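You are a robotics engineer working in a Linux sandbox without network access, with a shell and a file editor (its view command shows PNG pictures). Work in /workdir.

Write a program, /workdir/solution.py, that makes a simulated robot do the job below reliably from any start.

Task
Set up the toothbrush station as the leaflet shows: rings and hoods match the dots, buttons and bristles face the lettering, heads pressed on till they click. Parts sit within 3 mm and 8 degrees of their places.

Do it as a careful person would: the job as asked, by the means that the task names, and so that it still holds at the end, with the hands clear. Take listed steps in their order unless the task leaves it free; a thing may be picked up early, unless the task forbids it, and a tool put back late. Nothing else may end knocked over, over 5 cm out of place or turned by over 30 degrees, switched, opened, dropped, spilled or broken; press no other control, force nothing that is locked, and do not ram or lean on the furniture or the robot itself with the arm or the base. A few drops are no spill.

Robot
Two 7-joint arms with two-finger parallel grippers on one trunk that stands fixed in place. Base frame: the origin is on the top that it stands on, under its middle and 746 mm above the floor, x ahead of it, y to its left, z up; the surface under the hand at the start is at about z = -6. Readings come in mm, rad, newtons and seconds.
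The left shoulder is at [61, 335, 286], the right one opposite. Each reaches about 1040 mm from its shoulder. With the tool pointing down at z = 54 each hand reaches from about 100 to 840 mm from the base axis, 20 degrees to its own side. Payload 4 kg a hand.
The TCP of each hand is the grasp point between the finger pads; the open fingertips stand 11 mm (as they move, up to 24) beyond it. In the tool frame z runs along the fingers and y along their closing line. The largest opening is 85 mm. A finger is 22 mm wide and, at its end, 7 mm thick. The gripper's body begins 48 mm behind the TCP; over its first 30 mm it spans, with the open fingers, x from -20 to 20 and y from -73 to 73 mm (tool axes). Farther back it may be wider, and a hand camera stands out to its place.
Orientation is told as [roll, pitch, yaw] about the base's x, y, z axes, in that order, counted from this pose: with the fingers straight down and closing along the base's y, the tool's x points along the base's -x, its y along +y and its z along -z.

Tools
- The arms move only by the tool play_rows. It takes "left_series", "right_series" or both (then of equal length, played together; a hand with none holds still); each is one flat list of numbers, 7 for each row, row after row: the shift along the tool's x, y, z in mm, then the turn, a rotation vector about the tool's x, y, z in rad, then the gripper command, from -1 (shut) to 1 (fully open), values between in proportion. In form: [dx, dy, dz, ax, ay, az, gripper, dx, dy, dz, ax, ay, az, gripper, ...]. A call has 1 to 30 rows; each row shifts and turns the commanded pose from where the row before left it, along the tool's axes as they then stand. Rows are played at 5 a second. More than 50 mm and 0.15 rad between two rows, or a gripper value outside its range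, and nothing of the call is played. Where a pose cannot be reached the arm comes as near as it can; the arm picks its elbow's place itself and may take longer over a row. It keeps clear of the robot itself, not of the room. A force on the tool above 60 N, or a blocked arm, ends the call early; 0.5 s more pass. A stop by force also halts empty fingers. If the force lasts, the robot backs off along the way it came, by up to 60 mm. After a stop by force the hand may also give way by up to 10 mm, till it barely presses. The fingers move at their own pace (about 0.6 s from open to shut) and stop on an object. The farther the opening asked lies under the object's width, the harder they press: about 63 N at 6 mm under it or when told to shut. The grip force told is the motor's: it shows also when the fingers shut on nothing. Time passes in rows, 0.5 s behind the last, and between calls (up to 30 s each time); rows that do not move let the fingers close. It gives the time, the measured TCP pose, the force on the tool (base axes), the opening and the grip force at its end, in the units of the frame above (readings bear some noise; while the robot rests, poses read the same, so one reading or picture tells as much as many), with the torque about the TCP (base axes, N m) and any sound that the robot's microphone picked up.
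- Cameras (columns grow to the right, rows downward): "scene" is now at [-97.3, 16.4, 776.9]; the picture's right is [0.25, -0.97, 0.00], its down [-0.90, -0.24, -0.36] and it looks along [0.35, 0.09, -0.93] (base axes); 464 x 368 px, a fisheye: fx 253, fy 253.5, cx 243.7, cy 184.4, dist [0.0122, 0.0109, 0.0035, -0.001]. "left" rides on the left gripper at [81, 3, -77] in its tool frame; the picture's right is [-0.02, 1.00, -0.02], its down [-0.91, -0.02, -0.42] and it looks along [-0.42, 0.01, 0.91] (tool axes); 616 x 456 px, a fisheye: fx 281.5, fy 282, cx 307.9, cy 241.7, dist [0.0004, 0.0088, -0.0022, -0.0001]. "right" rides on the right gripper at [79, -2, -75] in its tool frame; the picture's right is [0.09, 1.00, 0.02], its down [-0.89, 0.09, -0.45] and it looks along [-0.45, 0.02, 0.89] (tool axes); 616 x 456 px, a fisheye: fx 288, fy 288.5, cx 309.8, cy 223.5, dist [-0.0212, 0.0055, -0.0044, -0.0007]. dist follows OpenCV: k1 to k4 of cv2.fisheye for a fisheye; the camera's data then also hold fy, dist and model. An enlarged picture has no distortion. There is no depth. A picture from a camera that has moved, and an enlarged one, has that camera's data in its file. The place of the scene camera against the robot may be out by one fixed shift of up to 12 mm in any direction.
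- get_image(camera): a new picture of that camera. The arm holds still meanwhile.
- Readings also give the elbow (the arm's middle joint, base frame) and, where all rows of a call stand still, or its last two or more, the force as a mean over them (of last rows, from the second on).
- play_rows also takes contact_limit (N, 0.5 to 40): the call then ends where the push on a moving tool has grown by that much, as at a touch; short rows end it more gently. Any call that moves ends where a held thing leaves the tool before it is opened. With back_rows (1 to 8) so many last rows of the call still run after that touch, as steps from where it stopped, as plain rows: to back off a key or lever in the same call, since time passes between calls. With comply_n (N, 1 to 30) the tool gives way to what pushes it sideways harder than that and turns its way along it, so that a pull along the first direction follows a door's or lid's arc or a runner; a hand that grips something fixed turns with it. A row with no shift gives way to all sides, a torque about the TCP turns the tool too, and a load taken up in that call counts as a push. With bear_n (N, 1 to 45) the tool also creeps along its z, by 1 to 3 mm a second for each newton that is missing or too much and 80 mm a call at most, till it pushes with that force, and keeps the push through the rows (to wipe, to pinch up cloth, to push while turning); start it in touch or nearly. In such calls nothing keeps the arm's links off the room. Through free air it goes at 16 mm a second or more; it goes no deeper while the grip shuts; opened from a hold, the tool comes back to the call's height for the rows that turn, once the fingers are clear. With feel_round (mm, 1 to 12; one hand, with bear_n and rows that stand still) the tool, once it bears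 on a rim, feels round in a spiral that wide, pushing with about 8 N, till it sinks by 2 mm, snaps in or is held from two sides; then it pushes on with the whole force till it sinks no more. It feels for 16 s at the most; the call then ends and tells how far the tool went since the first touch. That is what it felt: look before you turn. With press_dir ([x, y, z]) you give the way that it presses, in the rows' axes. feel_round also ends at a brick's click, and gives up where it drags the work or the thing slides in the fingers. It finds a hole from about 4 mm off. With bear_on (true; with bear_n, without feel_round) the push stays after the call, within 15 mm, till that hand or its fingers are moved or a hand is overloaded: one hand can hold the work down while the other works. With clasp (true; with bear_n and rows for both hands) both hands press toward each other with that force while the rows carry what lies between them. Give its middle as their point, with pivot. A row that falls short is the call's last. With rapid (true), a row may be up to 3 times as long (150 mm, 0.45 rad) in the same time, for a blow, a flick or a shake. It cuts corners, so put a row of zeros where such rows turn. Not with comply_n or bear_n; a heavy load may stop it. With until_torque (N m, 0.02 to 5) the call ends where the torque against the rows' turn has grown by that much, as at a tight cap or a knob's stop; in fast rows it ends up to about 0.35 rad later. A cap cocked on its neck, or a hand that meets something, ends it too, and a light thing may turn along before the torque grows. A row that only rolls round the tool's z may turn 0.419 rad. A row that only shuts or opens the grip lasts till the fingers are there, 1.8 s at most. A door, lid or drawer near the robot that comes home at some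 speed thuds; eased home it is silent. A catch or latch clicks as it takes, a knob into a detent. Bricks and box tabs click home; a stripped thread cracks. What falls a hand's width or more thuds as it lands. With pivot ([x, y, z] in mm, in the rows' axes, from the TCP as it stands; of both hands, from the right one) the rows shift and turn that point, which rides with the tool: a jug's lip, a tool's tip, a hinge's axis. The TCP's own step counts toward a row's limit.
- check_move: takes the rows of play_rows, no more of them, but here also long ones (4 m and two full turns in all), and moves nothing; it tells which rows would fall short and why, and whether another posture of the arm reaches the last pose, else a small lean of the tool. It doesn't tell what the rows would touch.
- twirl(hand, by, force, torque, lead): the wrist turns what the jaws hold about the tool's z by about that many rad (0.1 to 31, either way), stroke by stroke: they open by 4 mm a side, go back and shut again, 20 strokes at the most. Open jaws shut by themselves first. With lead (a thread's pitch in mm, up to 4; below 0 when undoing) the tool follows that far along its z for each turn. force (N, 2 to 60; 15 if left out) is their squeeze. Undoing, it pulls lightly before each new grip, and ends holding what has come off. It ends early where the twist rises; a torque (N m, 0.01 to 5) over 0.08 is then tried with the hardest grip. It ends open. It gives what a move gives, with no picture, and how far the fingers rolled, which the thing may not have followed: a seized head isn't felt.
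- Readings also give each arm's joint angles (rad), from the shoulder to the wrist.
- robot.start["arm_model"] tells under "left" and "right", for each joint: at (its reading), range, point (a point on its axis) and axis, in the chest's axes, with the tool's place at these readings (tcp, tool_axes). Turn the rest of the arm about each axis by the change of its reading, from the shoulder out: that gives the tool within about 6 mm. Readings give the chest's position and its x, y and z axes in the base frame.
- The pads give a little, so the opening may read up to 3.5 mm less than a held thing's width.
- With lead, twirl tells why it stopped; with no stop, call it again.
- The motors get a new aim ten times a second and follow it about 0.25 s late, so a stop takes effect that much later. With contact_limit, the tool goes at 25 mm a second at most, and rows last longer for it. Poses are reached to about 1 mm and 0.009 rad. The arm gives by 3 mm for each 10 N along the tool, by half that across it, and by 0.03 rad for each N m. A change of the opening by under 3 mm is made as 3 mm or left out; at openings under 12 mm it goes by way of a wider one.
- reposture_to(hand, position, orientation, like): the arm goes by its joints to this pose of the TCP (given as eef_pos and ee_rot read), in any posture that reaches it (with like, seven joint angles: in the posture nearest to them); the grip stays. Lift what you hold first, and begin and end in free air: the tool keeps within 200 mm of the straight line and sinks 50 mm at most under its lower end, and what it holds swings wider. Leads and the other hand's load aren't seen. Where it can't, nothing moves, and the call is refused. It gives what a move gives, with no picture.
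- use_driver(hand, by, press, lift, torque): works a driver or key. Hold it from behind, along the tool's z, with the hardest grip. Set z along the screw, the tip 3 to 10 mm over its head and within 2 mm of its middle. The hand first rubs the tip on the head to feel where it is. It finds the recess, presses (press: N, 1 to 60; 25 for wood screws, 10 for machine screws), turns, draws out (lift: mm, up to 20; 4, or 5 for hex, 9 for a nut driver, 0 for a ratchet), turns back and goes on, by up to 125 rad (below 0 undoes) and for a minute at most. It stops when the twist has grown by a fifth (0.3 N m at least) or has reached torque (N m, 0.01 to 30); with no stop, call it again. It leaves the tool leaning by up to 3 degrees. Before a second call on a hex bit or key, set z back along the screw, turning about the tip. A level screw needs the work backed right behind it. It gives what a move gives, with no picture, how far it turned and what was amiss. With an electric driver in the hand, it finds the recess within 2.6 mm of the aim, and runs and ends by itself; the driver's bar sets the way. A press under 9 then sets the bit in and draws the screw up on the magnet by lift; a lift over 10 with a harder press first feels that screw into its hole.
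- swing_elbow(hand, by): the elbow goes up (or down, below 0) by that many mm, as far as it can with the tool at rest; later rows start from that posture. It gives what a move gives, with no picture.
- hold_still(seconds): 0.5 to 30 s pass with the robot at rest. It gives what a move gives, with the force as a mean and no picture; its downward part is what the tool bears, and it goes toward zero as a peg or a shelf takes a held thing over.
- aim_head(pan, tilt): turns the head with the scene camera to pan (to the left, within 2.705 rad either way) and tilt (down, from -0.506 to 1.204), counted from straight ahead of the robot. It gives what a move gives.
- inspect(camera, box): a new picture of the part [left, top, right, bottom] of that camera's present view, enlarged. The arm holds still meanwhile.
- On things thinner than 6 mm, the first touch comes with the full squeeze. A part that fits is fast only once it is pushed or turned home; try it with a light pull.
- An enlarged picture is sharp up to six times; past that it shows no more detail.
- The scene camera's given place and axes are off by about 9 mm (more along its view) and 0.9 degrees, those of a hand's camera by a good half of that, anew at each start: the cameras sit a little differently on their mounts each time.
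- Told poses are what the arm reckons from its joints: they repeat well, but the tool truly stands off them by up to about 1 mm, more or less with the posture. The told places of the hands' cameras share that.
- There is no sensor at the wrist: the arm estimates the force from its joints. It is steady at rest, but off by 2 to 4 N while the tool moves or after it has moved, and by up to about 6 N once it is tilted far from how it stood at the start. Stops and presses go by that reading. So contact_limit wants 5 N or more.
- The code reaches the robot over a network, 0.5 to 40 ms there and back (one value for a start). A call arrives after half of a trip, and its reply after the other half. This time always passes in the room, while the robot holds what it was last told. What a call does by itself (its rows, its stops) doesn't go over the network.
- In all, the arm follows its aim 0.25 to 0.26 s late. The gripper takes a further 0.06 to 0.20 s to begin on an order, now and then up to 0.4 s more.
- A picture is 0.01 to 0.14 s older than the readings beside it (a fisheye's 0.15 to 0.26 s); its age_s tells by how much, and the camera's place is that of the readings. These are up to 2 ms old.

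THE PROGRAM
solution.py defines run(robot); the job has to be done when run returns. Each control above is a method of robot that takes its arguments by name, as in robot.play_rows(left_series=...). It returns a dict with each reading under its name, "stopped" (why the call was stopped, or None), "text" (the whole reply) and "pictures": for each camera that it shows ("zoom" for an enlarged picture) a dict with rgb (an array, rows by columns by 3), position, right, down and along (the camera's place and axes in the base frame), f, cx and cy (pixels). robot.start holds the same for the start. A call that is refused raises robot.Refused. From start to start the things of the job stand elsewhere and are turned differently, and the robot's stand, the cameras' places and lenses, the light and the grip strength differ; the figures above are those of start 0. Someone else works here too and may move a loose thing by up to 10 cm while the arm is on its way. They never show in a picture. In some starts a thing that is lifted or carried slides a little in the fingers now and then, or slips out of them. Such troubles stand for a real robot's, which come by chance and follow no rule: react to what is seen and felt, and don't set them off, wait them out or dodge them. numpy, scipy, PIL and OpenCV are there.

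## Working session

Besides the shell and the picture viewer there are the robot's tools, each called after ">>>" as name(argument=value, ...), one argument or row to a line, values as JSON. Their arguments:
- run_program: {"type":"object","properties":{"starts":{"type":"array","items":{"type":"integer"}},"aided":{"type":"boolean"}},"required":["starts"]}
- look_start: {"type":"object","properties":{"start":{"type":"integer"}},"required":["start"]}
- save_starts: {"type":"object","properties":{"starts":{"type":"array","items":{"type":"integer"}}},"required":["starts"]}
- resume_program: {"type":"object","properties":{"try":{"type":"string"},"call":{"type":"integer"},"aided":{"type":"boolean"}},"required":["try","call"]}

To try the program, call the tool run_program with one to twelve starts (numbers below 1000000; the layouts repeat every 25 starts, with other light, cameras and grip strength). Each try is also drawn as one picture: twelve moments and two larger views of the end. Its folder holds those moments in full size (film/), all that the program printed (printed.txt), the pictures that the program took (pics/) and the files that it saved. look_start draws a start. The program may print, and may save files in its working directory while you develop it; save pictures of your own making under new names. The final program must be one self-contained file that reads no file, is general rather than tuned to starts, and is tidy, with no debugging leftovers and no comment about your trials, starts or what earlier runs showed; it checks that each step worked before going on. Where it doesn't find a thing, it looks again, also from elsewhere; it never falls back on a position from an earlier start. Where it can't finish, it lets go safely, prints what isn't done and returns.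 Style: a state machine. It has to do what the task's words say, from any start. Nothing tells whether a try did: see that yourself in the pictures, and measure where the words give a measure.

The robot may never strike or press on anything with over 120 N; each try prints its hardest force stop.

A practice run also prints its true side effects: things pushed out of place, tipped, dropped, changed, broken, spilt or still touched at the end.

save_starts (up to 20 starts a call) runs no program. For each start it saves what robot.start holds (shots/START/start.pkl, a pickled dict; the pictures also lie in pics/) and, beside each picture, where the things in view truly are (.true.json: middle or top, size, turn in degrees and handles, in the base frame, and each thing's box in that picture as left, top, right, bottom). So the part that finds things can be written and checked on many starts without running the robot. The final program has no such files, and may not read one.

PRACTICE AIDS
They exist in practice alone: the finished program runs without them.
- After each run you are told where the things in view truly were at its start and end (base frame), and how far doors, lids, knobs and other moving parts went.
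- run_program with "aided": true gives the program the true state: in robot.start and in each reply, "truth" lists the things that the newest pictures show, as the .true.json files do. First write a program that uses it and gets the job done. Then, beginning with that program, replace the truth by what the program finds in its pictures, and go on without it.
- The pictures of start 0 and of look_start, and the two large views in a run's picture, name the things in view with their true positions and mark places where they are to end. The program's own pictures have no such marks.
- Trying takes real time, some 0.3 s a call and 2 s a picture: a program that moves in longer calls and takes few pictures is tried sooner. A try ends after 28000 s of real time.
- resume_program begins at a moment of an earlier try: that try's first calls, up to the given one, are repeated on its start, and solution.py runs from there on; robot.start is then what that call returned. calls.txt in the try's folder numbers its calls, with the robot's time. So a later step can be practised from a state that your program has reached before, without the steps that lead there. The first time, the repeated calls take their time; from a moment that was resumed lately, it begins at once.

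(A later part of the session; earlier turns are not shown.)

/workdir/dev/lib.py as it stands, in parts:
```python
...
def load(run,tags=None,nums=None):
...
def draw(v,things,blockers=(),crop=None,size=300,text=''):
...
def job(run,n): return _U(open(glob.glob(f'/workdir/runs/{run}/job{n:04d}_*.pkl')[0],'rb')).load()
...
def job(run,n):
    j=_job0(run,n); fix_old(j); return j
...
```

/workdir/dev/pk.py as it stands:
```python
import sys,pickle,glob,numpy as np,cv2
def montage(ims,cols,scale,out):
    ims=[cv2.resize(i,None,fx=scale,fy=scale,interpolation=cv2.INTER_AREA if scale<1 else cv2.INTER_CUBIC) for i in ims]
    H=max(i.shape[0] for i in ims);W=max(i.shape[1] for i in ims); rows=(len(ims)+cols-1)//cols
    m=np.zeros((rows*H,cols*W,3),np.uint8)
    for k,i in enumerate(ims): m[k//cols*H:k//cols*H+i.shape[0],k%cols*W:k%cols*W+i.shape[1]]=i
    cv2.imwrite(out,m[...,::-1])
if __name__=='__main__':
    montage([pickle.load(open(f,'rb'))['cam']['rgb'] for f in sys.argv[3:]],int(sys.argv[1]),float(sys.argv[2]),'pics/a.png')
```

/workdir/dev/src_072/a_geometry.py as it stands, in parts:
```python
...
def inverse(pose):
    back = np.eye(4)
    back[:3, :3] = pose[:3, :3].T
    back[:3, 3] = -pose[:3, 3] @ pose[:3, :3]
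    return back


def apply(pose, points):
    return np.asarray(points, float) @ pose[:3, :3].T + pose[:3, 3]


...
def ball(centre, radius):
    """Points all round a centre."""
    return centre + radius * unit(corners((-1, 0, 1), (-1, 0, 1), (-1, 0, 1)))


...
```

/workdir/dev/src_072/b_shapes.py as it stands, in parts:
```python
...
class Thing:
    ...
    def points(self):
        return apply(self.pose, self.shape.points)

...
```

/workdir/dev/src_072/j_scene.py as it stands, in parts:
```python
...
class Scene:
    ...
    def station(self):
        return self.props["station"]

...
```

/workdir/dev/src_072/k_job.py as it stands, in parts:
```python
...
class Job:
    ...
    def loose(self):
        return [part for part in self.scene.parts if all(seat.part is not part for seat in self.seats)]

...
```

```bash
cd /workdir && sed -n 1,420p src/k_job.py
```

```text
# ---------------------------------------------------------------- the job

STEPS = (("timer", "tray"), ("beaker",), ("handle",), ("ring",), ("head",), ("hood",))
# How far a part goes into or over its host, how far short of that it is already caught by it,
# from how far above it is aimed, and how far under its width the fingers are told to shut.
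Handling = collections.namedtuple("Handling", "entry slack hover squeeze")
HANDLING = {"timer": Handling(22, 10, 20, 5), "tray": Handling(22, 10, 20, 5), "beaker": Handling(22, 10, 20, 5),
            "handle": Handling(22, 10, 65, 8), "ring": Handling(33, 7, 18, 4), "head": Handling(24, 19, 20, 11),
            "hood": Handling(25, 10, 20, 4)}
HEAD_POSES = ((0.0, 1.05), (0.5, 0.9), (-0.5, 0.9), (0.0, 0.7))  # pan and tilt
ELBOW_ROOM = 330  # an arm that stands nearer to the back wall could strike what hangs there
# Camera places over a hand's half of the table and over the rest of it (x, y, azimuth).
LOOKOUTS = ((170, 460, QUARTER), (430, 410, 0.0), (410, 130, 0.0), (170, 110, -QUARTER))
FURTHER_LOOKOUTS = ((230, -90, -0.8), (480, 20, 0.0), (780, 30, 0.0), (780, 280, 0.0), (620, 260, QUARTER))
# Camera places toward a spot (distance, azimuth, tilt).
CLOSE_LOOKS = ((330, -2.6, -0.1), (380, -QUARTER, 0.2), (290, -0.2, -0.42), (320, 1.2, -0.1))
SEARCH_LOOKS = ((400, -2.6, -0.1), (430, -QUARTER, 0.1), (380, -0.2, -0.42), (400, 1.2, -0.1))
FRONT_LOOKS = ((320, -2.6, 0.2), (320, -3.5, 0.2))
ALL_ROUND = tuple((330, azimuth, 0.15) for azimuth in np.arange(-3, 5) * np.pi / 4)
TILES = corners((-510, -255, 0, 255, 510), (-230, 20, 270), [25])  # round the station
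SURE, LIKELY = 0.95, 0.75  # ratings of a find
EASY = 6                   # the cost up to which a hold is an easy one
PROUD = 8                  # about how far a part stands out, at the least, if it hasn't gone home
MOST_TRIES = 14
MOST_SHIFTS = 4
MOST_MISSES = 6
MOST_STAGES = 12
MOST_SURVEYS = 6
MOST_HALTS = 40

State = enum.Enum("State", "LOCATE PREPARE SURVEY CALIBRATE FIND CHOOSE EXAMINE APPROACH GRASP TWIST WRENCH LIFT CARRY "
                           "AIM INSERT PRESS RELEASE VERIFY INSPECT SEARCH RECOVER FINISH DONE")


class Seat:
    """A part's place, at an offset from its host: the station, or the part in the seat below."""

    def __init__(self, kind, offset, colour=None, below=None, after=None):
        self.kind = kind
        self.offset = np.array(offset, float)
        self.position = self.offset + (below.position if below else 0)
        self.colour = colour
        self.below = below
        self.after = after or below
        self.part = None
        self.inspected = False
        self.tries = 0

    def __str__(self):
        return f"{self.colour} {self.kind}" if self.colour else self.kind

    @property
    def ready(self):
        return self.part is None and self.tries < MOST_TRIES and (self.after is None or self.after.part is not None)

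    @property
    def fresh(self):
        """Whether this is a well whose part is yet to be inspected. Such a part is held to the tightest limits."""
        return not self.below and not self.inspected

    @property
    def covered(self):
        """The part that lies between the fingers as this seat's part is put over it."""
        return self.below.part if self.kind == "hood" else None

    def takes(self, part):
        return (part.kind, part.colour) == (self.kind, self.colour)

    def stack(self):
        """The seats under this one, and this one."""
        return (self.after.stack() if self.after else []) + [self]

    def goal(self, station):
        on_part = self.below and self.below.part
        return standing(on_part.point(self.offset) if on_part else station.point(self.position), yaw_of(station.pose))

    def holds(self, part, station):
        """Whether a part sits well in this seat. A ring on a handle can make that look a little higher than it is."""
        goal, handle = self.goal(station), self.kind == "handle"
        off = part.middle - part.at(goal).middle
        askew = wrap(yaw_of(part.pose) - yaw_of(goal), 2 * np.pi / SYMMETRY[self.kind]) * (SYMMETRY[self.kind] <= 2)
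        return (norm(off[:2]) < (2.9 if self.fresh else 4) and abs(off[2]) < (5 if handle else 2.9)
                and max(abs(askew), lean_of(part.pose)) < (0.07 if handle and self.fresh else 0.12))

    def bed(self, station):
        """A part that sits well stands upright at its seat's height, more exactly than a picture tells."""
        self.part.pose = standing((*self.part.point((0, 0, self.part.shape.middle[2]))[:2], self.goal(station)[2, 3]),
                                  yaw_of(self.part.pose))


def seats_for(colours):
    """All seats in the leaflet's order, for the dots' colours from left to right."""
    wells = [Seat(kind, (*at, WELL_FLOOR)) for kind, at, _ in WELLS]
    handles = [seat for seat in wells if seat.kind == "handle"]
    rings = [Seat("ring", (0, 0, 128), colours[COLUMNS.index(seat.offset[0])], seat) for seat in handles]
    heads = [Seat("head", (0, 0, 137.3), None, ring.below, ring) for ring in rings]
    hoods = [Seat("hood", (0, -4.25, 52.3), ring.colour, head) for ring, head in zip(rings, heads)]
    return wells + rings + heads + hoods


class Job:
    """The state machine. Each state is the method of its name, which returns the next state."""

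    def __init__(self, robot):
        self.robot = robot
        self.arms = [Arm(robot, name) for name in ("left", "right")]
        self.workers = self.arms  # those that have room to work
        self.arm = self.arms[0]  # the arm at work; the other one is parked
        self.scene = None
        self.seats = []
        self.move = None         # the planned Move of a part
        self.seat = None         # the seat that it goes to; None if it is only set down
        self.held = None         # its pose in the tool's frame while it is gripped
        self.origin = None       # its pose when it was lifted
        self.goal = None         # the pose at which it is to be let go
        self.lost = []           # parts that are no longer where they were
        self.examined = set()    # the handles of which it is known how they are turned
        self.clicked = set()     # the heads that were heard to click
        self.views = []          # those of the latest survey
        self.shifts = collections.Counter()  # how often each part has been moved other than to its seat
        self.pressing = ()       # the step for which room has just been made
        self.surveys = 0
        self.halts = 0
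        self.misses = 0

    def run(self):
        state = State.LOCATE
        while state is not State.DONE:
            try:
                state = getattr(self, state.name.lower())()
            except (Halted, self.robot.Refused):
                self.halts += 1
                state = State.RECOVER if self.halts < MOST_HALTS else State.FINISH

    # -------- getting about

    def other(self, arm):
        return self.arms[arm is self.arms[0]]

    def parking(self, arm):
        """Where a hand waits: out of the other one's way, with the station in its camera's field."""
        y = np.clip(self.scene.station.middle[1] + arm.side * 380, -500, 400)
        return hand_pose((280, y, 365), arm.side * QUARTER, 0.33) if arm in self.workers else arm.aim

    def stow(self, arm):
        """Stretches an arm out along the wall for good, so that its elbow stays low, and turns its camera to the station."""
        station = self.scene.station
        x = apply(inverse(station.pose), arm.shoulder)[0]
        goal = station.pose @ hand_pose((x - np.sign(x) * 560, 290, 370), QUARTER, 0.2)
        arm.move(shift((goal - arm.aim)[:3, 3]) @ arm.aim)
        arm.raise_elbow()
        roll = wrap(arm.joints[6] + yaw_of(inverse(arm.aim) @ goal)) - arm.joints[6]
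        arm.move(*(arm.aim @ turn(Z * roll * share) for share in (1 / 3, 2 / 3)), goal)

    def nearer(self, spot):
        return self.workers[-int(spot[1] < self.scene.station.middle[1])]

    def park(self, arm):
        if apart(arm.aim, self.parking(arm), 5, 0.1):
            arm.move(arm.arc(arm.aim)[0])
            arm.swing(self.parking(arm))

    def engage(self, arm):
        self.park(self.other(arm))
        self.arm = arm

    def travel(self, goal, *load):
        """Brings the tool over all things to above a goal; higher while a tall part is unaccounted for.

        A load is carried low, and as little as may be over places from which it would be hard to get back."""
        arm, scene = self.arm, self.scene
        body = np.vstack([hand_skin(round(opening))[::5] for opening in (arm.opening, arm.asked)]
                         + [apply(self.held, part.shape.points) for part in load])
        prisms = scene.prisms(*load)[len(scene.robot):]
        least = scene.table + max([45 if load else 105] + [2 * SHAPES[kind].radius + 30 for kind, _ in self.missing()])
        direct, *others = [route(arm, goal, body, prisms, least, via)
                           for via in (scene.courses(arm.aim[:3, 3], goal[:3, 3]) if load else [()])]
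        others = [poses for poses in others if all(arm.posture(pose) is not None for pose in poses)]
        arm.follow(min([direct, *others], key=lambda poses: scene.risk(poses, body)), bool(load))

    def look_round(self, spot, radius, looks, ahead=0.0):
        """Views of a spot from those of several sides, counted from the azimuth ahead, that the hand can get to."""
        arm, views, prisms = self.arm, [], self.obstacles(self.arm)
        for distance, azimuth, tilt in looks:
            straight = arm.viewpoint(spot, distance, ahead + arm.side * azimuth, tilt)
            lens = (straight @ arm.mount)[:3, 3]
            for pose in (standing(lens, aside) @ shift(-lens) @ straight for aside in (0, 0.6, -0.6, 1.2, -1.2)):
                if strain(arm, pose) < np.inf and not crowding(apply(pose, hand_skin(round(FULL_OPENING))), prisms):
                    arm.move(arm.arc(pose)[0])
                    arm.asked = FULL_OPENING
                    arm.follow([*arm.arc(pose), pose])
                    views.append(arm.look(ball(spot, radius)))
                    break
        return views

    # -------- keeping track of the parts

    def loose(self):
        return [part for part in self.scene.parts if all(seat.part is not part for seat in self.seats)]

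    def unexamined(self):
        return [part for part in self.loose() if part.kind == "handle" and part not in self.examined]

    def missing(self):
        """How many parts of each (kind, colour) are still to be found."""
        return (collections.Counter((seat.kind, seat.colour) for seat in self.seats)
                - collections.Counter((part.kind, part.colour) for part in self.scene.parts))

    def find_seated(self, views):
        """Sees whether a missing part of a brush has dropped into its seat."""
        station = self.scene.station
        for seat in self.seats:
            if seat.below and seat.tries and seat.ready and self.missing()[seat.kind, seat.colour]:
                rating, part = self.scene.appraise(Thing(seat.kind, station.scale, seat.goal(station), seat.colour), views, ON_SHAFT)
                if rating > SURE:
                    seat.part, seat.inspected = part, False
                    self.scene.parts.append(part)

    def find_missing(self, views, area, enough=SURE):
        """Looks for the missing parts in views: first for those that stand or lie flat, then for any other.

        Once a part has been lost and may lean anyhow, a flat guess has to be very good to end the search.
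        Returns the leads to those that are still missing."""
        scene, rated = self.scene, collections.defaultdict(list)
        self.find_seated(views)
        for stage, least in enumerate((SURE if scene.vacated else LIKELY, SURE, enough)):
            for (kind, colour), count in sorted(self.missing().items(), key=lambda item: -SHAPES[item[0][0]].radius):
                model = Thing(kind, scene.station.scale, np.eye(4), colour)
                if stage < 2:
                    sides = SIDES[kind] if stage else (-Z, *SIDES[kind]) if kind == "hood" else (-Z,)
                    guesses, spread = scene.flat_guesses(model, count, views, area, sides), ON_SUPPORT
                else:
                    guesses, spread = [*scene.leaning_guesses(model, views), *strays(model, views, area, scene.relief)], ANY_WAY
                rated[kind, colour] += scene.rate(guesses, views, spread)
                for part in scene.adopt(rated[kind, colour], count, least, views):
                    may_be_racked = "rack" not in scene.props or part.bottom > scene.table + 3
                    if kind == "handle" and lean_of(part.pose) < 0.1 and may_be_racked and not scene.rack_of(part):
                        scene.find_rack(part, views)
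        return [lead for key in self.missing() for lead in scene.leads(rated[key])]

    def look_near(self, thing, enough):
        """If the like of a thing is missing, looks round its place from close by. Returns further leads."""
        if not self.missing()[thing.kind, thing.colour]:
            return []
        spot = thing.middle * (1, 1, 0)
        self.engage(self.nearer(spot))
        area = np.clip(area_round(spot[None], 190), *self.scene.area)
        return self.find_missing(self.look_round(spot, 170, SEARCH_LOOKS), area, enough)

    def lose(self, part):
        self.scene.parts.remove(part)
        self.lost.append(part)
        self.scene.vacated.append(part.middle)
        return State.SEARCH

    def holding(self):
        return self.arm.opening > max(self.arm.asked + 1, self.move.width - 5)

    @property
    def place(self):
        """The tool's pose that brings the held part to its goal."""
        return self.goal @ inverse(self.held)

    # -------- planning

    def obstacles(self, arm, *but):
        other = self.other(arm)
        parked = Prism(np.vstack([outline(800, 100, at=spot) for spot in (other.shoulder, self.parking(other)[:, 3])]))
        return self.scene.prisms(*but) + self.scene.walls + [parked]

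    def plan(self, part, goals, *but, **options):
        return plan_move(part, goals, {arm: self.obstacles(arm, part, *but) for arm in self.workers}, **options)

    def can_pick(self, part, limit, *but, coming=()):
        """Whether a hand can take a part at a cost under a limit, with some things gone and these prisms added."""
        obstacles = {arm: [*self.obstacles(arm, part, *but), *coming] for arm in self.workers}
        return any(best_hold(arm, part, grasp, obstacles[arm]).cost < limit for grasp in grasps_of(part, True) for arm in obstacles)

    def candidates(self, seat):
        """The loose parts for a seat. One that lies across it or is nearly in it is the only one."""
        spot = seat.goal(self.scene.station)[:3, 3]
        parts = [part for part in self.loose() if seat.takes(part)]
        return [part for part in parts if Prism(part.points()).beside(spot) < 15 and part.top > spot[2]] or parts

    def jam(self, part):
        rack = self.scene.rack_of(part) if part.kind == "handle" else None
        return untwist(part, rack) if rack else 0.0

    def plan_twist(self, seat):
        """A Move that frees a handle in the rack, while the others still weigh that down. A stubborn one waits for room."""
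        parts = self.candidates(seat)
        for part in parts:
            if self.jam(part) and self.shifts[part] < 2 * (1 + len(COLUMNS) - len(parts)):
                goal = spun(part, self.jam(part)).pose
                if self.shifts[part]:
                    yield from sorted(self.plan_wrench(part, goal), key=lambda move: move.cost + move.brace.cost)
                yield self.plan(part, [goal])

    def plan_wrench(self, part, goal):
        """Moves that turn a handle in its socket while the other hand holds the rack by another one, arms uncrossed."""
        scene = self.scene
        for arm, helper in itertools.permutations(self.workers, 2):
            move = plan_move(part, [goal], {arm: scene.prisms(part) + scene.walls})
            for other in scene.parts if move else ():
                if other.kind == "handle" and scene.rack_of(other) and (other.middle - part.middle)[1] * helper.side > 30:
                    hand = [Prism(apply(pose, solid.points), 12) for pose in (move.pick, move.goal @ move.grasp)
                            for solid in BODY_SOLIDS + finger_solids(move.opening)]
                    brace = plan_move(other, [other.pose], {helper: scene.prisms(other) + scene.walls + hand})
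                    if brace:
                        yield move._replace(brace=brace)

    def plan_seating(self, seat):
        """The best Move of a part straight into a seat."""
        moves = [self.plan(part, [seat.goal(self.scene.station)], seat.covered) for part in self.candidates(seat)]
        yield from sorted(filter(None, moves), key=lambda move: (abs(self.jam(move.part)), move.cost))

    def plan_detour(self, seat):
        """A Move of a part to a free spot: one from where it can be brought on to a seat, or else any."""
        for part in self.candidates(seat):
            lying = lean_of(part.pose) > 0.3
            stops = self.scene.free_poses(part, (-Z, *SIDES[part.kind]) if lying else (-Z,))
            yield self.plan(part, [seat.goal(self.scene.station)], seat.covered, stops=stops)
            if lying and self.shifts[part] < MOST_SHIFTS:
                yield from self.plan_aside(part)

    def plan_aside(self, part):
        """A Move of a part to a free spot. Before a handle leaves the rack, those that jam there are freed."""
        if self.scene.rack_of(part):
            yield from self.plan_twist(next(seat for seat in self.seats if seat.takes(part)))
        yield self.plan(part, self.scene.free_poses(part, [-part.pose[2, :3]]), seating=False)

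    def plan_clearing(self, seat):
        """A Move that takes a neighbour out of the way of a part for a seat; at need one that is seated already."""
        seated = [other.part for other in self.seats if other.part and other.kind in ("timer", "tray", "beaker")]
        for part in self.candidates(seat):
            loose = sorted(self.loose(), key=lambda other: -norm(other.middle - part.middle))
            near = [other for other in seated + loose[:-1] if self.shifts[other] < MOST_SHIFTS
                    and norm(other.middle - part.middle) < part.shape.radius + 2 * other.shape.radius + 50]
            for limit in (EASY, np.inf):
                if self.can_pick(part, limit, *near):
                    for other in list(near):
                        if self.can_pick(part, limit, *(rest for rest in near if rest is not other)):
                            near.remove(other)
                    yield from itertools.chain.from_iterable(map(self.plan_aside, near[::-1]))

    def plan_ahead(self, _):
        """A Move that takes a part from where a hand will hardly get at it once more seats are filled."""
        station, loose = self.scene.station, self.loose()
        for part in loose:
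            if Prism(station.points()).beside(part.middle) < 100 and part.bottom < self.scene.table + 4 and self.shifts[part] < 2:
                last = max(index for index, seat in enumerate(self.seats) if seat.kind == part.kind)
                coming = [Prism(solid.points) for seat in self.seats[:last + 1] if not seat.part and self.candidates(seat) != [part]
                          for solid in Thing(seat.kind, station.scale, seat.goal(station)).solids()]
                if coming and any(not self.can_pick(part, limit + 2, *loose, coming=coming) and self.can_pick(part, limit, *loose)
                                  for limit in (EASY, np.inf)):
                    yield from self.plan_aside(part)

    # -------- states

    def locate(self):
        """The head finds the station roughly. That tells where the walls are, before the arms go anywhere."""
        camera = Camera("scene", self.robot.start["pictures"]["scene"])
        for pan, tilt in HEAD_POSES:
            self.robot.aim_head(pan=pan, tilt=tilt)
            lens = inverse(told_pose(self.robot.get_image(camera="scene")["pictures"]["scene"]))
            boxes = [camera.box(apply(lens, ball(spot, 260))) for spot in corners((280, 500), (-160, 0, 160), [30])]
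            station = find_station([View(camera, self.robot.inspect(camera="scene", box=box)["pictures"]["zoom"]) for box in boxes])
            if station:
                self.scene = Scene(station, [arm.shoulder for arm in self.arms])
                self.workers = [arm for arm in self.arms if self.scene.walls[0].beside(arm.shoulder) > ELBOW_ROOM]
                return State.PREPARE if self.workers else State.FINISH
        return State.FINISH

    def prepare(self):
        """Raises the hands and parks them."""
        for arm in self.arms:
            arm.walls = self.scene.walls
            arm.move(at_height(arm.aim, max(arm.aim[2, 3], 330)))
            if arm in self.workers:
                arm.move(shift((320, arm.shoulder[1], 350) - arm.aim[:3, 3]) @ arm.aim)
            else:
                self.stow(arm)
        self.park(self.arm)
        return State.SURVEY

    def survey(self):
        """The hands look over the table, each time from somewhat different places."""
        swerve = 0.15 * ((self.surveys + 1) // 2) * (-1) ** self.surveys
        bias, tiles = self.scene.top.centre[1] / 1000, apply(self.scene.station.pose, TILES)
        self.surveys += 1
        self.views = []
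        for arm in self.workers:
            self.engage(arm)
            self.park(arm)
            for x, y, azimuth in LOOKOUTS + FURTHER_LOOKOUTS * (len(self.workers) == 1):
                spot = np.array([x, (arm.side + bias) * y, 0.0])
                for view in self.look_round(spot, 400, [(440, azimuth, -0.42)], swerve):
                    self.views += [view] + [arm.look(tile + corners((-150, 150), (-150, 150), [0])) for tile in tiles if arm.faces(tile)]
        return State.FIND if self.seats else State.CALIBRATE

    def calibrate(self):
        """Finds the station exactly. Its dots, seen from all round, show how the hands' cameras sit."""
        again = State.SURVEY if self.surveys < MOST_SURVEYS else State.FINISH
        station = find_station(self.views)
        if not station:
            return again
        spot = station.point(DOTS.mean(0))
        for arm in self.arms[::-1]:
            if arm in self.workers:
                self.engage(arm)
                self.views += self.look_round(spot, 115, CLOSE_LOOKS)
            else:
                self.views.append(arm.look(ball(spot, 115)))
        for reach in (20, 5):
            sightings = read_dots(self.views, station, reach)
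            if len({(view.camera, index) for view, index, *_ in sightings}) < len(self.arms) * len(DOTS):
                return again
            station, misfit = fit_cameras(sightings, station)
        if misfit > 2:
            return again
```

```bash
cd /workdir && ls runs/072_start217 | grep job | tail -20; grep -v '^     err' runs/072_start217/log.txt | grep -v '^   #' | tail -60 | cut -c1-220
```

```text
job0765_CHOOSE.pkl
job0765_SEARCH.pkl
job0779_CHOOSE.pkl
job0779_SEARCH.pkl
job0794_APPROACH.pkl
job0794_CHOOSE.pkl
job0826_CHOOSE.pkl
job0826_SEARCH.pkl
job0857_CHOOSE.pkl
job0857_SEARCH.pkl
job0872_APPROACH.pkl
job0872_CHOOSE.pkl
job0885_INSERT.pkl
job0890_APPROACH.pkl
job0905_INSERT.pkl
job0910_APPROACH.pkl
job0926_INSERT.pkl
job0931_INSPECT.pkl
job0938_CHOOSE.pkl
job0938_FINISH.pkl
>> AIM #882
   look #884 AIM hood
   look #885 AIM hood
 * aim blue hood foot [-0.42  0.41 -0.1 ] rot [0.01 0.38 0.11] [0.9  0.04]  goal [0.03 0.24 0.02]
>> INSERT #885
 * insert blue hood [-0.07  0.45 -0.41] RELEASE clicks 0
>> RELEASE #887
>> VERIFY #889
   look #890 VERIFY hood
 * track blue hood True [-0.17  0.55 -0.01] -0.5° [0.93 0.59] 
>> CHOOSE #890
== #890 green hood  right cost 8.2 tilt 0.00 0.00 w 21.8 36 grasp [ 0.    0.   29.54] (225.7 -28.4 -5.2 | 104.7° lean 0.0°) cpu 7.6
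>> APPROACH #890
   look #894 APPROACH hood
 * track green hood True [-0.32  0.01 -0.  ] -0.7° [0.89 0.8 ] 
   look #896 APPROACH hood
 * track green hood True [-0.01  0.02  0.06] 0.0° [0.92 0.87] 
>> GRASP #896
>> LIFT #899
>> CARRY #900
>> AIM #902
   look #904 AIM hood
   look #905 AIM hood
 * aim green hood foot [-0.    0.09  0.06] rot [-0.01  0.07  0.21] [0.92 0.34]  goal [ 0.27 -0.04  0.02]
>> INSERT #905
 * insert green hood [ 0.33  0.51 -0.37] RELEASE clicks 0
>> RELEASE #907
>> VERIFY #909
   look #910 VERIFY hood
 * track green hood True [-0.58  0.05 -0.03] -0.6° [0.94 0.74] 
>> CHOOSE #910
== #910 yellow hood  left cost 8.6 tilt 0.00 0.00 w 21.8 36 grasp [ 0.    0.   29.54] (199.5 -100.5 -5.2 | 89.9° lean 0.0°) cpu 7.5
>> APPROACH #910
   look #915 APPROACH hood
 * track yellow hood True [-0.21  0.49 -0.02] -0.0° [0.87 0.67] 
   look #917 APPROACH hood
 * track yellow hood True [-0.01  0.    0.03] 0.0° [0.93 0.74] 
>> GRASP #917
>> LIFT #920
>> CARRY #921
>> AIM #923
   look #925 AIM hood
   look #926 AIM hood
 * aim yellow hood foot [-0.41 -0.19 -0.01] rot [ 0.1  -0.13  0.16] [0.91 0.38]  goal [ 0.14 -0.08  0.04]
>> INSERT #926
 * insert yellow hood [-0.47 -0.54 -0.08] RELEASE clicks 0
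>> RELEASE #928
>> VERIFY #930
   look #931 VERIFY hood
 * track yellow hood True [-0.51 -0.14 -0.02] 0.9° [0.93 0.8 ] 
>> CHOOSE #931
>> INSPECT #931
   look #934 INSPECT
   look #938 INSPECT
 * inspect blue hood OK [0.61 0.54 0.  ] 0.9° lean 0.0° [0.87 0.82] 
 * inspect green hood OK [0.18 0.06 0.  ] 0.5° lean 0.0° [0.87 0.8 ] 
 * inspect yellow hood OK [ 0.65 -0.45  0.  ] 0.2° lean 0.0° [0.81 0.73] 
>> CHOOSE #938
>> FINISH #938
wall 1559.5169632434845 cpu 318.638614255
```

```bash
cd /workdir && sed -n 420,790p src/k_job.py
```

```text
            return again
        balance(self.views, station)
        self.scene.props["station"] = station
        self.seats = seats_for(dot_colours(sightings))
        return State.FIND

    def find(self):
        """Finds the props and the parts in the survey's views."""
        self.park(self.arm)
        self.scene.find_top(self.views)
        self.scene.find_leaflet(self.views)
        self.scene.find_board(self.views)
        views, self.views = self.views, []
        for lead in self.find_missing(views, self.scene.area):
            self.look_near(lead, LIKELY)
        return State.CHOOSE

    def choose(self):
        """Plans the next move of the first step that isn't done. Each step is inspected before the next.

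        A part for which there is no move is looked at anew."""
        for kinds in (self.pressing, *STEPS):
            seats = [seat for seat in self.seats if seat.kind in kinds]
            ready = [seat for seat in seats if seat.ready]
            if ready and "handle" in kinds and self.unexamined():
                return State.EXAMINE
            planners = self.plan_twist, self.plan_seating, self.plan_detour, self.plan_clearing
            for planner, seat in (*zip([self.plan_ahead], ready), *itertools.product(planners, ready)):
                self.move = next(filter(None, planner(seat)), None)
                if self.move and self.move.part in self.unexamined():
                    return State.EXAMINE
                if self.move:
                    self.seat = None if apart(self.move.goal, seat.goal(self.scene.station), 1, 4) else seat
                    seat.tries += planner in (self.plan_seating, self.plan_detour)
                    self.shifts[self.move.part] += self.seat is None
                    self.pressing = kinds if planner == self.plan_clearing else ()
                    return State.WRENCH if self.move.brace else State.APPROACH
            if any(seat.part and not seat.inspected for seat in seats):
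                return State.INSPECT
            if any(self.missing()[seat.kind, seat.colour] for seat in ready) and self.surveys < MOST_SURVEYS:
                return State.SURVEY
            for seat in ready:
                for part in self.candidates(seat):
                    if self.scene.misses_at(part) < 2:
                        seat.tries += 1
                        return self.lose(part)
        return State.FINISH

    def examine(self):
        """Looks at loose handles from all round to see how they and their rack are turned."""
        first = self.unexamined()[0]
        parts = [part for part in self.unexamined() if norm(part.middle - first.middle) < 200]
        self.examined.update(parts)
        spot = np.mean([part.middle for part in parts], 0)
        self.engage(self.nearer(spot))
        views = self.look_round(spot, max(norm(part.middle - spot) for part in parts) + 80, ALL_ROUND)
        for part in parts if views else ():
            part.pose = oriented(part, views, self.scene.blockers(part)).pose
        if views and self.scene.rack_of(first):
            self.scene.find_rack(first, views)
        return State.CHOOSE

    def approach(self):
        """Comes down over the part, looking twice whether it and its neighbours are still there."""
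        arm, part = self.move.arm, self.move.part
        self.engage(arm)
        arm.asked = self.move.opening
        planned = self.move.pick
        self.travel(planned)
        views = [arm.look(ball(part.middle, 120))]
        for other in self.loose():
            if norm(other.middle - part.middle) < 180 and not self.scene.misses_at(other) and self.scene.gone(other, views[0]):
                return self.lose(other)
        self.scene.track(part, views, ON_SUPPORT)
        if apart(planned, self.move.pick, 9, 0.25):
            return State.CHOOSE
        arm.move(shift(Z * self.move.clearance) @ self.move.pick, speed=100, settle=2)
        views.append(arm.look(ball(part.middle, part.shape.radius + 12)))
        if part.kind != "handle":
            part.pose = oriented(part, views, self.scene.blockers(part)).pose
        if not self.scene.track(part, views, NEARBY):
            return self.lose(part)
        return State.CHOOSE if apart(planned, self.move.pick, 9, 0.25) else State.GRASP

    def grasp(self):
        """Shuts the fingers on the part; their opening has to be its width then."""
        arm, part, pick = self.arm, self.move.part, self.move.pick
        above = shift(Z * self.move.clearance) @ pick
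        arm.move(above, speed=50)
        arm.feel(pick)
        if (arm.pose - pick)[2, 3] < 3:
            arm.grip(self.move.width - HANDLING[part.kind].squeeze)
            if self.holding() and arm.opening < self.move.width + 2 + 18 * abs(pick[2, 1]):
                for seat in self.seats:
                    seat.part = None if seat.part is part else seat.part
                self.held = centred(inverse(arm.pose) @ part.pose @ self.move.spin, self.move.grasp)
                self.goal, self.origin = self.move.goal, arm.pose @ self.held
                self.misses = arm.clicks = 0
                if self.scene.rack_of(part.at(self.goal)):
                    return State.TWIST
                return State.LIFT if apart(self.origin, self.goal, 20, 0.3) else State.INSERT
            arm.grip(self.move.opening)
        arm.failed.append(pick)
        arm.move(above, speed=60)
        return self.lose(part)

    def twist(self):
        """Turns a handle in its socket by stages, rocking it and pressing it down, for as long as the grip is good.

        A rack that goes along is turned back, which it does easily with the pressure off."""
        arm, part, props = self.arm, self.move.part, self.scene.props
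        rack, foot = props["rack"], part.point((0, 0, 9))
        arm.failed.append(self.move.pick)
        for _ in range(MOST_STAGES):
            angle = wrap(yaw_of(self.goal) - yaw_of(arm.pose @ self.held))
            stages = int(abs(angle) / 0.25) + 1
            arm.bear(36)
            rock(arm, foot, rack.pose[:3, 0], 3, twist=angle / stages)
            arm.ease()
            self.scene.find_rack(part, [either.look(rack.points()) for either in self.arms])
            strayed = wrap(yaw_of(props["rack"].pose) - yaw_of(rack.pose))
            went_along = 0.05 < strayed * np.sign(angle) < 0.4
            if went_along:
                arm.move(standing(foot, -strayed) @ shift(-foot) @ arm.aim, turn_speed=0.3)
            if stages == 1 and not went_along or (self.place - arm.pose)[2, 3] > 28 or arm.opening > 30 * part.scale:
                break
        return State.RELEASE

    def wrench(self):
        """Turns a stubborn handle in its socket, rocking it, while the other hand holds the rack."""
        part, rack = self.move.part, self.scene.props["rack"]
        self.examined.discard(part)
        moves = sorted((self.move, self.move.brace), key=lambda move: move.arm is not self.nearer(rack.middle))
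        self.engage(moves[0].arm)
        with self.gripping(moves[0]), self.gripping(moves[1]):
            angle = wrap(yaw_of(self.move.goal) - yaw_of(part.pose))
            rock(self.move.arm, part.point((0, 0, 9)), rack.pose[:3, 0], 3 + int(15 * abs(angle)), twist=angle)
        return State.EXAMINE

    @contextlib.contextmanager
    def gripping(self, move):
        """Holds a thing for a while. Whatever happens, the hand lets go and is parked afterwards."""
        self.arm = arm = move.arm
        arm.asked = move.opening
        arm.failed.append(move.pick)
        try:
            self.travel(move.pick)
            arm.move(shift(Z * move.clearance) @ move.pick, speed=100, settle=2)
            arm.feel(move.pick)
            if (arm.pose - move.pick)[2, 3] < 3:
                arm.grip(move.width - 8)
            if abs(arm.opening - move.width) > 5:
                raise Halted(arm.text)
            yield
        finally:
            arm.grip(move.opening)
            self.park(arm)

    def lift(self):
        """Raises the part. A handle is drawn by stages; if the rack comes along, it is put back and worked loose."""
        arm, part, start = self.arm, self.move.part, self.arm.aim
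        rack = self.scene.rack_of(part)
        if not rack:
            arm.move(shift(Z * 30) @ start, speed=40)
            return State.CARRY if self.holding() else State.RECOVER
        if self.misses:
            rock(arm, part.point((0, 0, 9)), rack.pose[:3, 0], 12, rise=20, swivel=0.12)
        for rise in (24 if self.misses else 12, 40):
            arm.move(shift(Z * rise) @ start, speed=30, settle=1)
            part.pose = arm.pose @ self.held
            if not self.holding():
                return State.RECOVER
            views = [either.look(rack.points()) for either in self.arms]
            if self.scene.rack_rose(views, part, rise):
                arm.feel(start)
                part.pose = self.origin
                return self.miss(State.LIFT, 3)
        if self.misses:
            self.scene.find_rack(part.at(self.origin), views)
        self.misses = 0
        return State.CARRY

    def carry(self):
        self.travel(self.place, self.move.part)
        return State.AIM if self.holding() else State.RECOVER

    def aim(self):
        """Hovers over the goal and sees how the part hangs in the fingers and where its host stands.

        A head that turns out to face the wrong way is set down again."""
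        arm, part, seat = self.arm, self.move.part, self.seat
        handling = HANDLING[part.kind]
        arm.move(shift(Z * (handling.entry * part.scale + handling.hover)) @ self.place, speed=100, settle=2)
        part.pose = arm.pose @ self.held
        points = np.vstack([ball(part.middle, part.shape.radius + 5), ball(self.goal[:3, 3] + Z * 10, 38)])
        own, aside = arm.look(points), self.other(arm).look(points)
        if seat:
            host, play = (seat.below.part, HOST_PLAY) if seat.below else (self.scene.station, STATION_PLAY)
            blockers = self.scene.blockers(host) + arm.solids()
            host = fit(host, [own], play, blockers, shift(host.point(seat.offset)))
            aside = aligned(aside, host, STATION_PLAY, blockers)
            self.goal = standing(host.point(seat.offset), yaw_of(self.goal))
        slid = [part.at(shift(Z * -drop) @ arm.pose @ turn(Y * angle) @ self.held)
                for drop in (0, 4, 8, 13) for angle in (0, -0.08, 0.08, -0.18, 0.18)]
        blockers = self.scene.blockers(part) + arm.solids()
        seen = best_fit(slid, [own, aside], IN_HAND, blockers, arm.pose)
        if agreement(seen, [own], blockers)[0] > 0.6:
            part.pose, self.held = seen.pose, inverse(arm.pose) @ seen.pose
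        if seat and part.kind == "head" and banding(part.at(part.pose @ turn(Z * np.pi)), [own]) > banding(part, [own]) + 0.12:
            return self.miss(State.AIM, MOST_MISSES)
        unsure = unit(arm.pose[:3, 0] * (1, 1, 0))
        self.goal = shift(unsure * 1.5 * (self.misses // 2) * (-1) ** self.misses) @ self.goal
        return State.INSERT

    def insert(self):
        """Lowers the part till it is borne, or a well's floor slides it in the fingers. It has to have gone all the way."""
        arm, part = self.arm, self.move.part
        arm.move(at_height(self.place, max(arm.aim[2, 3], self.place[2, 3] + 4)), speed=25, turn_speed=0.2)
        borne = arm.feel(shift(Z * -9) @ self.place)
        short = (arm.pose - self.place)[2, 3]
        if not self.holding() or not self.seat:
            return State.RELEASE
        if (borne or not self.seat.below) and short < HANDLING[part.kind].slack:
            return State.PRESS if part.kind == "head" else State.RELEASE
        return self.miss(State.AIM, 2 - borne) if apart(self.origin, self.goal, 20, 0.3) else State.RELEASE

    def miss(self, again, weight=1):
        """Counts a failed go. After too many, the part is set down: on a free spot, or where it came from."""
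        self.misses += weight
        if self.misses < MOST_MISSES:
            return again
        arm, part = self.arm, self.move.part
        arm.failed.append(arm.pose)
        stuck = again is State.LIFT or not self.seat
        if self.seat and self.seat.after:
            self.seat.after.inspected = False
        self.seat, self.goal, self.misses = None, arm.pose @ self.held if stuck else self.origin, 0
        if stuck:
            return State.INSERT
        grasp, prisms, least = Grasp(0, inverse(self.held), self.move.width, False), self.obstacles(arm, part), np.inf
        for pose in self.scene.free_poses(part, [-Z]):
            hold = best_hold(arm, part.at(pose), grasp, prisms)
            if hold.cost < least:
                least, self.goal = hold.cost, pose @ hold.spin
        return State.CARRY

    def press(self):
        """Pushes the head on, harder and harder, till it clicks. Without a click it doesn't count as home."""
        arm = self.arm
        with contextlib.suppress(Halted):
            for _ in range(32):
                if arm.force[2] > (12 if arm.clicks else 52):
                    break
                arm.move(shift(Z * -2) @ arm.aim, speed=12)
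        if arm.clicks:
            self.clicked.add(self.move.part)
        if self.move.part not in self.clicked:
            self.goal = shift(Z * PROUD) @ self.goal
        arm.ease()
        return State.RELEASE

    def release(self):
        arm, part = self.arm, self.move.part
        girth = 2 * np.abs(apply(self.held, part.shape.points)[:, 1]).max()
        arm.grip((self.move.width if self.seat else girth) + 8)
        top = max(part.at(pose).top for pose in (arm.pose @ self.held, self.goal))
        part.pose, self.held = self.goal, None
        if self.seat:
            self.seat.part, self.seat.inspected = part, False
        self.examined.discard(part)
        arm.move(shift(Z * (top + 12 - lowest_point(arm.pose, arm.asked))) @ arm.aim, speed=80, settle=2)
        return State.EXAMINE if part.kind == "handle" and self.scene.rack_of(part) else State.VERIFY

    def verify(self):
        """Sees whether the part stayed where it was let go."""
        part = self.move.part
        there = self.scene.track(part, [self.arm.look(ball(part.middle, part.shape.radius + 18))], NEARBY)
        if self.seat:
            return State.CHOOSE if there and self.seat.holds(part, self.scene.station) else State.INSPECT
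        return State.CHOOSE if there else self.lose(part)

    def inspect(self):
        """Looks from the front at newly seated parts and at the brushes so far. A part that sits badly counts as loose."""
        station = self.scene.station
        stacks = [seat.stack() for seat in self.seats if seat.part and (seat.below or not seat.inspected)]
        captive = [seat.after for seat in self.seats if seat.part in self.clicked]
        seats = [seat for seat in self.seats if seat.part and seat not in captive and any(seat in stack for stack in stacks)]
        points = np.vstack([seat.part.points() for seat in seats] + [station.point(DOTS)])
        spot = (points.min(0) + points.max(0)) / 2
        views = []
        for arm in (self.arm, self.other(self.arm)):
            if len(views) < 2 and arm in self.workers:
                self.engage(arm)
                views += self.look_round(spot, norm(points - spot).max() + 10, FRONT_LOOKS, yaw_of(station.pose) + QUARTER)
        views = [aligned(view, station, STATION_PLAY, self.scene.blockers(station)) for view in views]
        for seat in seats:
            part, blockers = seat.part, self.scene.blockers(seat.part)
            rises = (0,) if seat.inspected or part in self.clicked else (0, *np.linspace(PROUD, HANDLING[part.kind].entry, 5))
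            tips = (0, -0.18, 0.18) if part.kind == "tray" else (0,)
            guesses = [part.at(shift(Z * rise) @ part.pose @ turn(Y * tip)) for tip in tips for rise in rises]
            seen = best_fit(guesses, views, ON_SHAFT if part.kind == "head" else IN_SEAT, blockers)
            if (part.kind == "handle" and not (seat.holds(seen, station) and shade(seen, views, blockers) > 0.2)
                    or part.kind == "head" and banding(seen, views, blockers) < -0.1):
                seen = fit(oriented(seen, views, blockers), views, IN_SEAT, blockers)
            part.pose = seen.pose
            if views and agreement(part, views, blockers)[0] < (0.72 if seat.fresh and not seat.holds(part, station) else 0.5):
                seat.part = None
                self.lose(part)
            elif seat.holds(part, station):
                seat.bed(station)
            elif seat.tries < MOST_TRIES:
                seat.part = None
            seat.inspected = True
        return State.SEARCH if self.lost else State.CHOOSE

    def search(self):
        """Looks round where parts were last seen, and over the whole table if that doesn't do."""
        while self.lost:
            for lead in self.look_near(self.lost.pop(), SURE):
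                self.look_near(lead, LIKELY)
        return State.SURVEY if self.missing() and self.surveys < MOST_SURVEYS else State.CHOOSE

    def recover(self):
        """Goes on after a move that was cut short or a part that left the fingers."""
        arm = self.arm
        if "the robot's body" in arm.text:
            arm.back_off()
        if not self.seats:
            return State.SURVEY if self.scene and self.surveys < MOST_SURVEYS else State.FINISH
        if self.held is None:
            if self.move:
                arm.failed.append(self.move.pick)
            return State.SEARCH if self.lost else State.CHOOSE
        arm.grip(arm.asked)
        if self.holding() and not self.scene.rack_of(self.move.part.at(arm.pose @ self.held)):
            return self.miss(State.CARRY, 3)
        if self.holding():
            self.seat, self.goal = None, self.origin
            arm.failed.append(self.move.pick)
            arm.feel(self.place)
        if norm((arm.pose - self.place)[:2, 3]) < 8:
            return State.RELEASE
        self.move.part.pose, self.held = arm.pose @ self.held, None
        arm.grip(self.move.opening)
        return self.lose(self.move.part)

    def finish(self):
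        """Sets down what is still held, takes the hands away and tells what isn't done."""
        with contextlib.suppress(Halted, self.robot.Refused):
            if self.held is not None:
                self.arm.feel(at_height(self.arm.aim, self.scene.table))
                self.arm.grip(self.move.opening)
            if self.scene:
                self.park(self.arm)
        undone = [str(seat) for seat in self.seats if not (seat.part and seat.holds(seat.part, self.scene.station))]
        if undone or not self.seats:
            print("Not in place:", ", ".join(undone) or "any part (no station seen)")
        else:
            print("The toothbrush station is set up.")
        return State.DONE


def run(robot):
    Job(robot).run()
```

```bash
cd /workdir && grep -n -v '^     err' runs/072_start217/log.txt | grep -v ':   #' | awk -F'#' '1' | grep -A60 'CARRY #6[78]' | tail -75 | cut -c1-200
```

```text
1310:>> CARRY #680
1313:!! EXC carry #682 Halted ['heard: thud', 'stopped in row 19 (right hand): the held thing left the tool; the commanded pose is now the measured one']
1314:>> RECOVER #682
1317:!! recover -> SEARCH #684 head ['head']
1318:>> SEARCH #684
1323:   look #687 SEARCH head
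1329:   look #691 SEARCH head
1334:   look #694 SEARCH head
1340:   look #698 SEARCH head
1341:!! found head (442.2 -28.8 0.4 | -87.8° lean 46.6°)  
1342:>> CHOOSE #698
1343:== #698 head  right cost 13.7 tilt 0.00 0.00 w 11.1 18 grasp [-0.    0.   74.27] (321.0 -298.1 4.8 | -103.4° lean 0.0°) cpu 0.6
1344:>> APPROACH #698
1347:   look #700 APPROACH head
1348: * track head True [-0.25  0.35  0.  ] 0.7° [0.9  0.55] 
1351:   look #702 APPROACH head
1352: * track head True [0.06 0.01 0.06] -0.2° [0.77 0.66] 
1353:>> GRASP #702
1359:>> LIFT #705
1362:>> CARRY #706
1365:>> AIM #708
1368:   look #710 AIM head
1369:   look #711 AIM head
1370: * aim head foot [-0.06 -0.08 -0.08] rot [ 0.05  0.39 -0.16] [0.89 0.81]  goal [-0.55  0.27 -0.01]
1371:>> INSERT #711
1376: * insert head [-0.21  1.13  8.22] PRESS clicks 0
1377:>> PRESS #713
1398: * press head [-0.71  0.03  0.32] RELEASE clicks 1
1399:>> RELEASE #723
1403:>> VERIFY #725
1404:   look #726 VERIFY head
1405: * track head True [-0.25  0.05  0.04] 0.9° [0.92 0.97] 
1406:>> CHOOSE #726
1407:== #726 head  right cost 9.0 tilt 0.00 0.00 w 11.1 25 grasp [-0.    0.   74.27] (340.0 -320.5 4.8 | -66.8° lean 0.0°) cpu 0.5
1408:>> APPROACH #726
1411:   look #728 APPROACH head
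1412: * track head True [-0.99 -0.02  0.01] -0.9° [0.88 0.67] 
1415:   look #730 APPROACH head
1416: * track head True [0.08 0.05 0.05] -0.0° [0.89 0.72] 
1417:>> GRASP #730
1423:>> LIFT #733
1426:>> CARRY #734
1429:>> AIM #736
1432:   look #738 AIM head
1433:   look #739 AIM head
1434: * aim head foot [ 0.37  0.21 -0.11] rot [0.01 0.3  0.16] [0.9  0.71]  goal [-0.37  0.06 -0.  ]
1435:>> INSERT #739
1440: * insert head [-0.27  1.18 13.95] PRESS clicks 0
1441:>> PRESS #741
1470: * press head [-0.37  0.58  2.15] RELEASE clicks 1
1471:>> RELEASE #755
1475:>> VERIFY #757
1476:   look #758 VERIFY head
1477: * track head True [-1.16  0.75  0.09] 0.9° [0.89 0.95] 
1478:>> CHOOSE #758
1479:>> INSPECT #758
1484:   look #761 INSPECT
1490:   look #765 INSPECT
1491: * inspect head OK [-0.97  0.73  0.  ] 0.5° lean 0.0° [0.88 0.91] 
1492: * inspect head OK [-1.17  0.55  0.  ] 0.9° lean 0.0° [0.84 0.92] 
1493: * inspect head OK [-1.22  0.4   0.  ] 0.9° lean 0.0° [0.77 0.93] 
```

```bash
cd /workdir/dev && cat > t90.py <<'EOF'
from lib import *
V=load('072_start217',nums=[687,691,694,698])
j=job('072_start217',765)
p=[q for q in j.loose() if q.kind=='head'][0]
print(p.pose, p.middle, j.scene.station.pose, j.scene.table)
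print(apply(inverse(j.scene.station.pose),p.middle), [ (k,apply(inverse(j.scene.station.pose),v.points()).min(0),apply(inverse(j.scene.station.pose),v.points()).max(0)) for k,v in j.scene.props.items()])
ims=[draw(v,[p],crop=ball(p.middle,90),size=500) for v in V]
cv2.imwrite('/workdir/pics/a.png',np.vstack([np.hstack(ims[:2]),np.hstack(ims[2:])])[...,::-1])
EOF
python t90.py
```

```text
[[  0.04   0.7   -0.71 442.25]
 [ -0.98  -0.11  -0.16 -28.77]
 [ -0.2    0.7    0.69   0.38]
 [  0.     0.     0.     1.  ]] [414.39 -34.68  24.71] [[ -0.16   0.99   0.   355.08]
 [ -0.99  -0.16   0.    15.63]
 [  0.     0.     1.    -5.17]
 [  0.     0.     0.     1.  ]] -5.165386887212131
[40.39 66.46 29.88] [('station', array([-164.53,  -60.01,    0.  ]), array([164.53,  60.01,  32.91])), ('leaflet', array([-132.24,  137.42,    0.  ]), array([281.9 , 339.42, 251.4 ])), ('board', array([ 219.17, -103.65,    0.  ]), array([442.52,  59.85,  10.  ])), ('rack', array([-376.78, -195.69,    0.  ]), array([-155.66, -117.61,   23.71]))]
```

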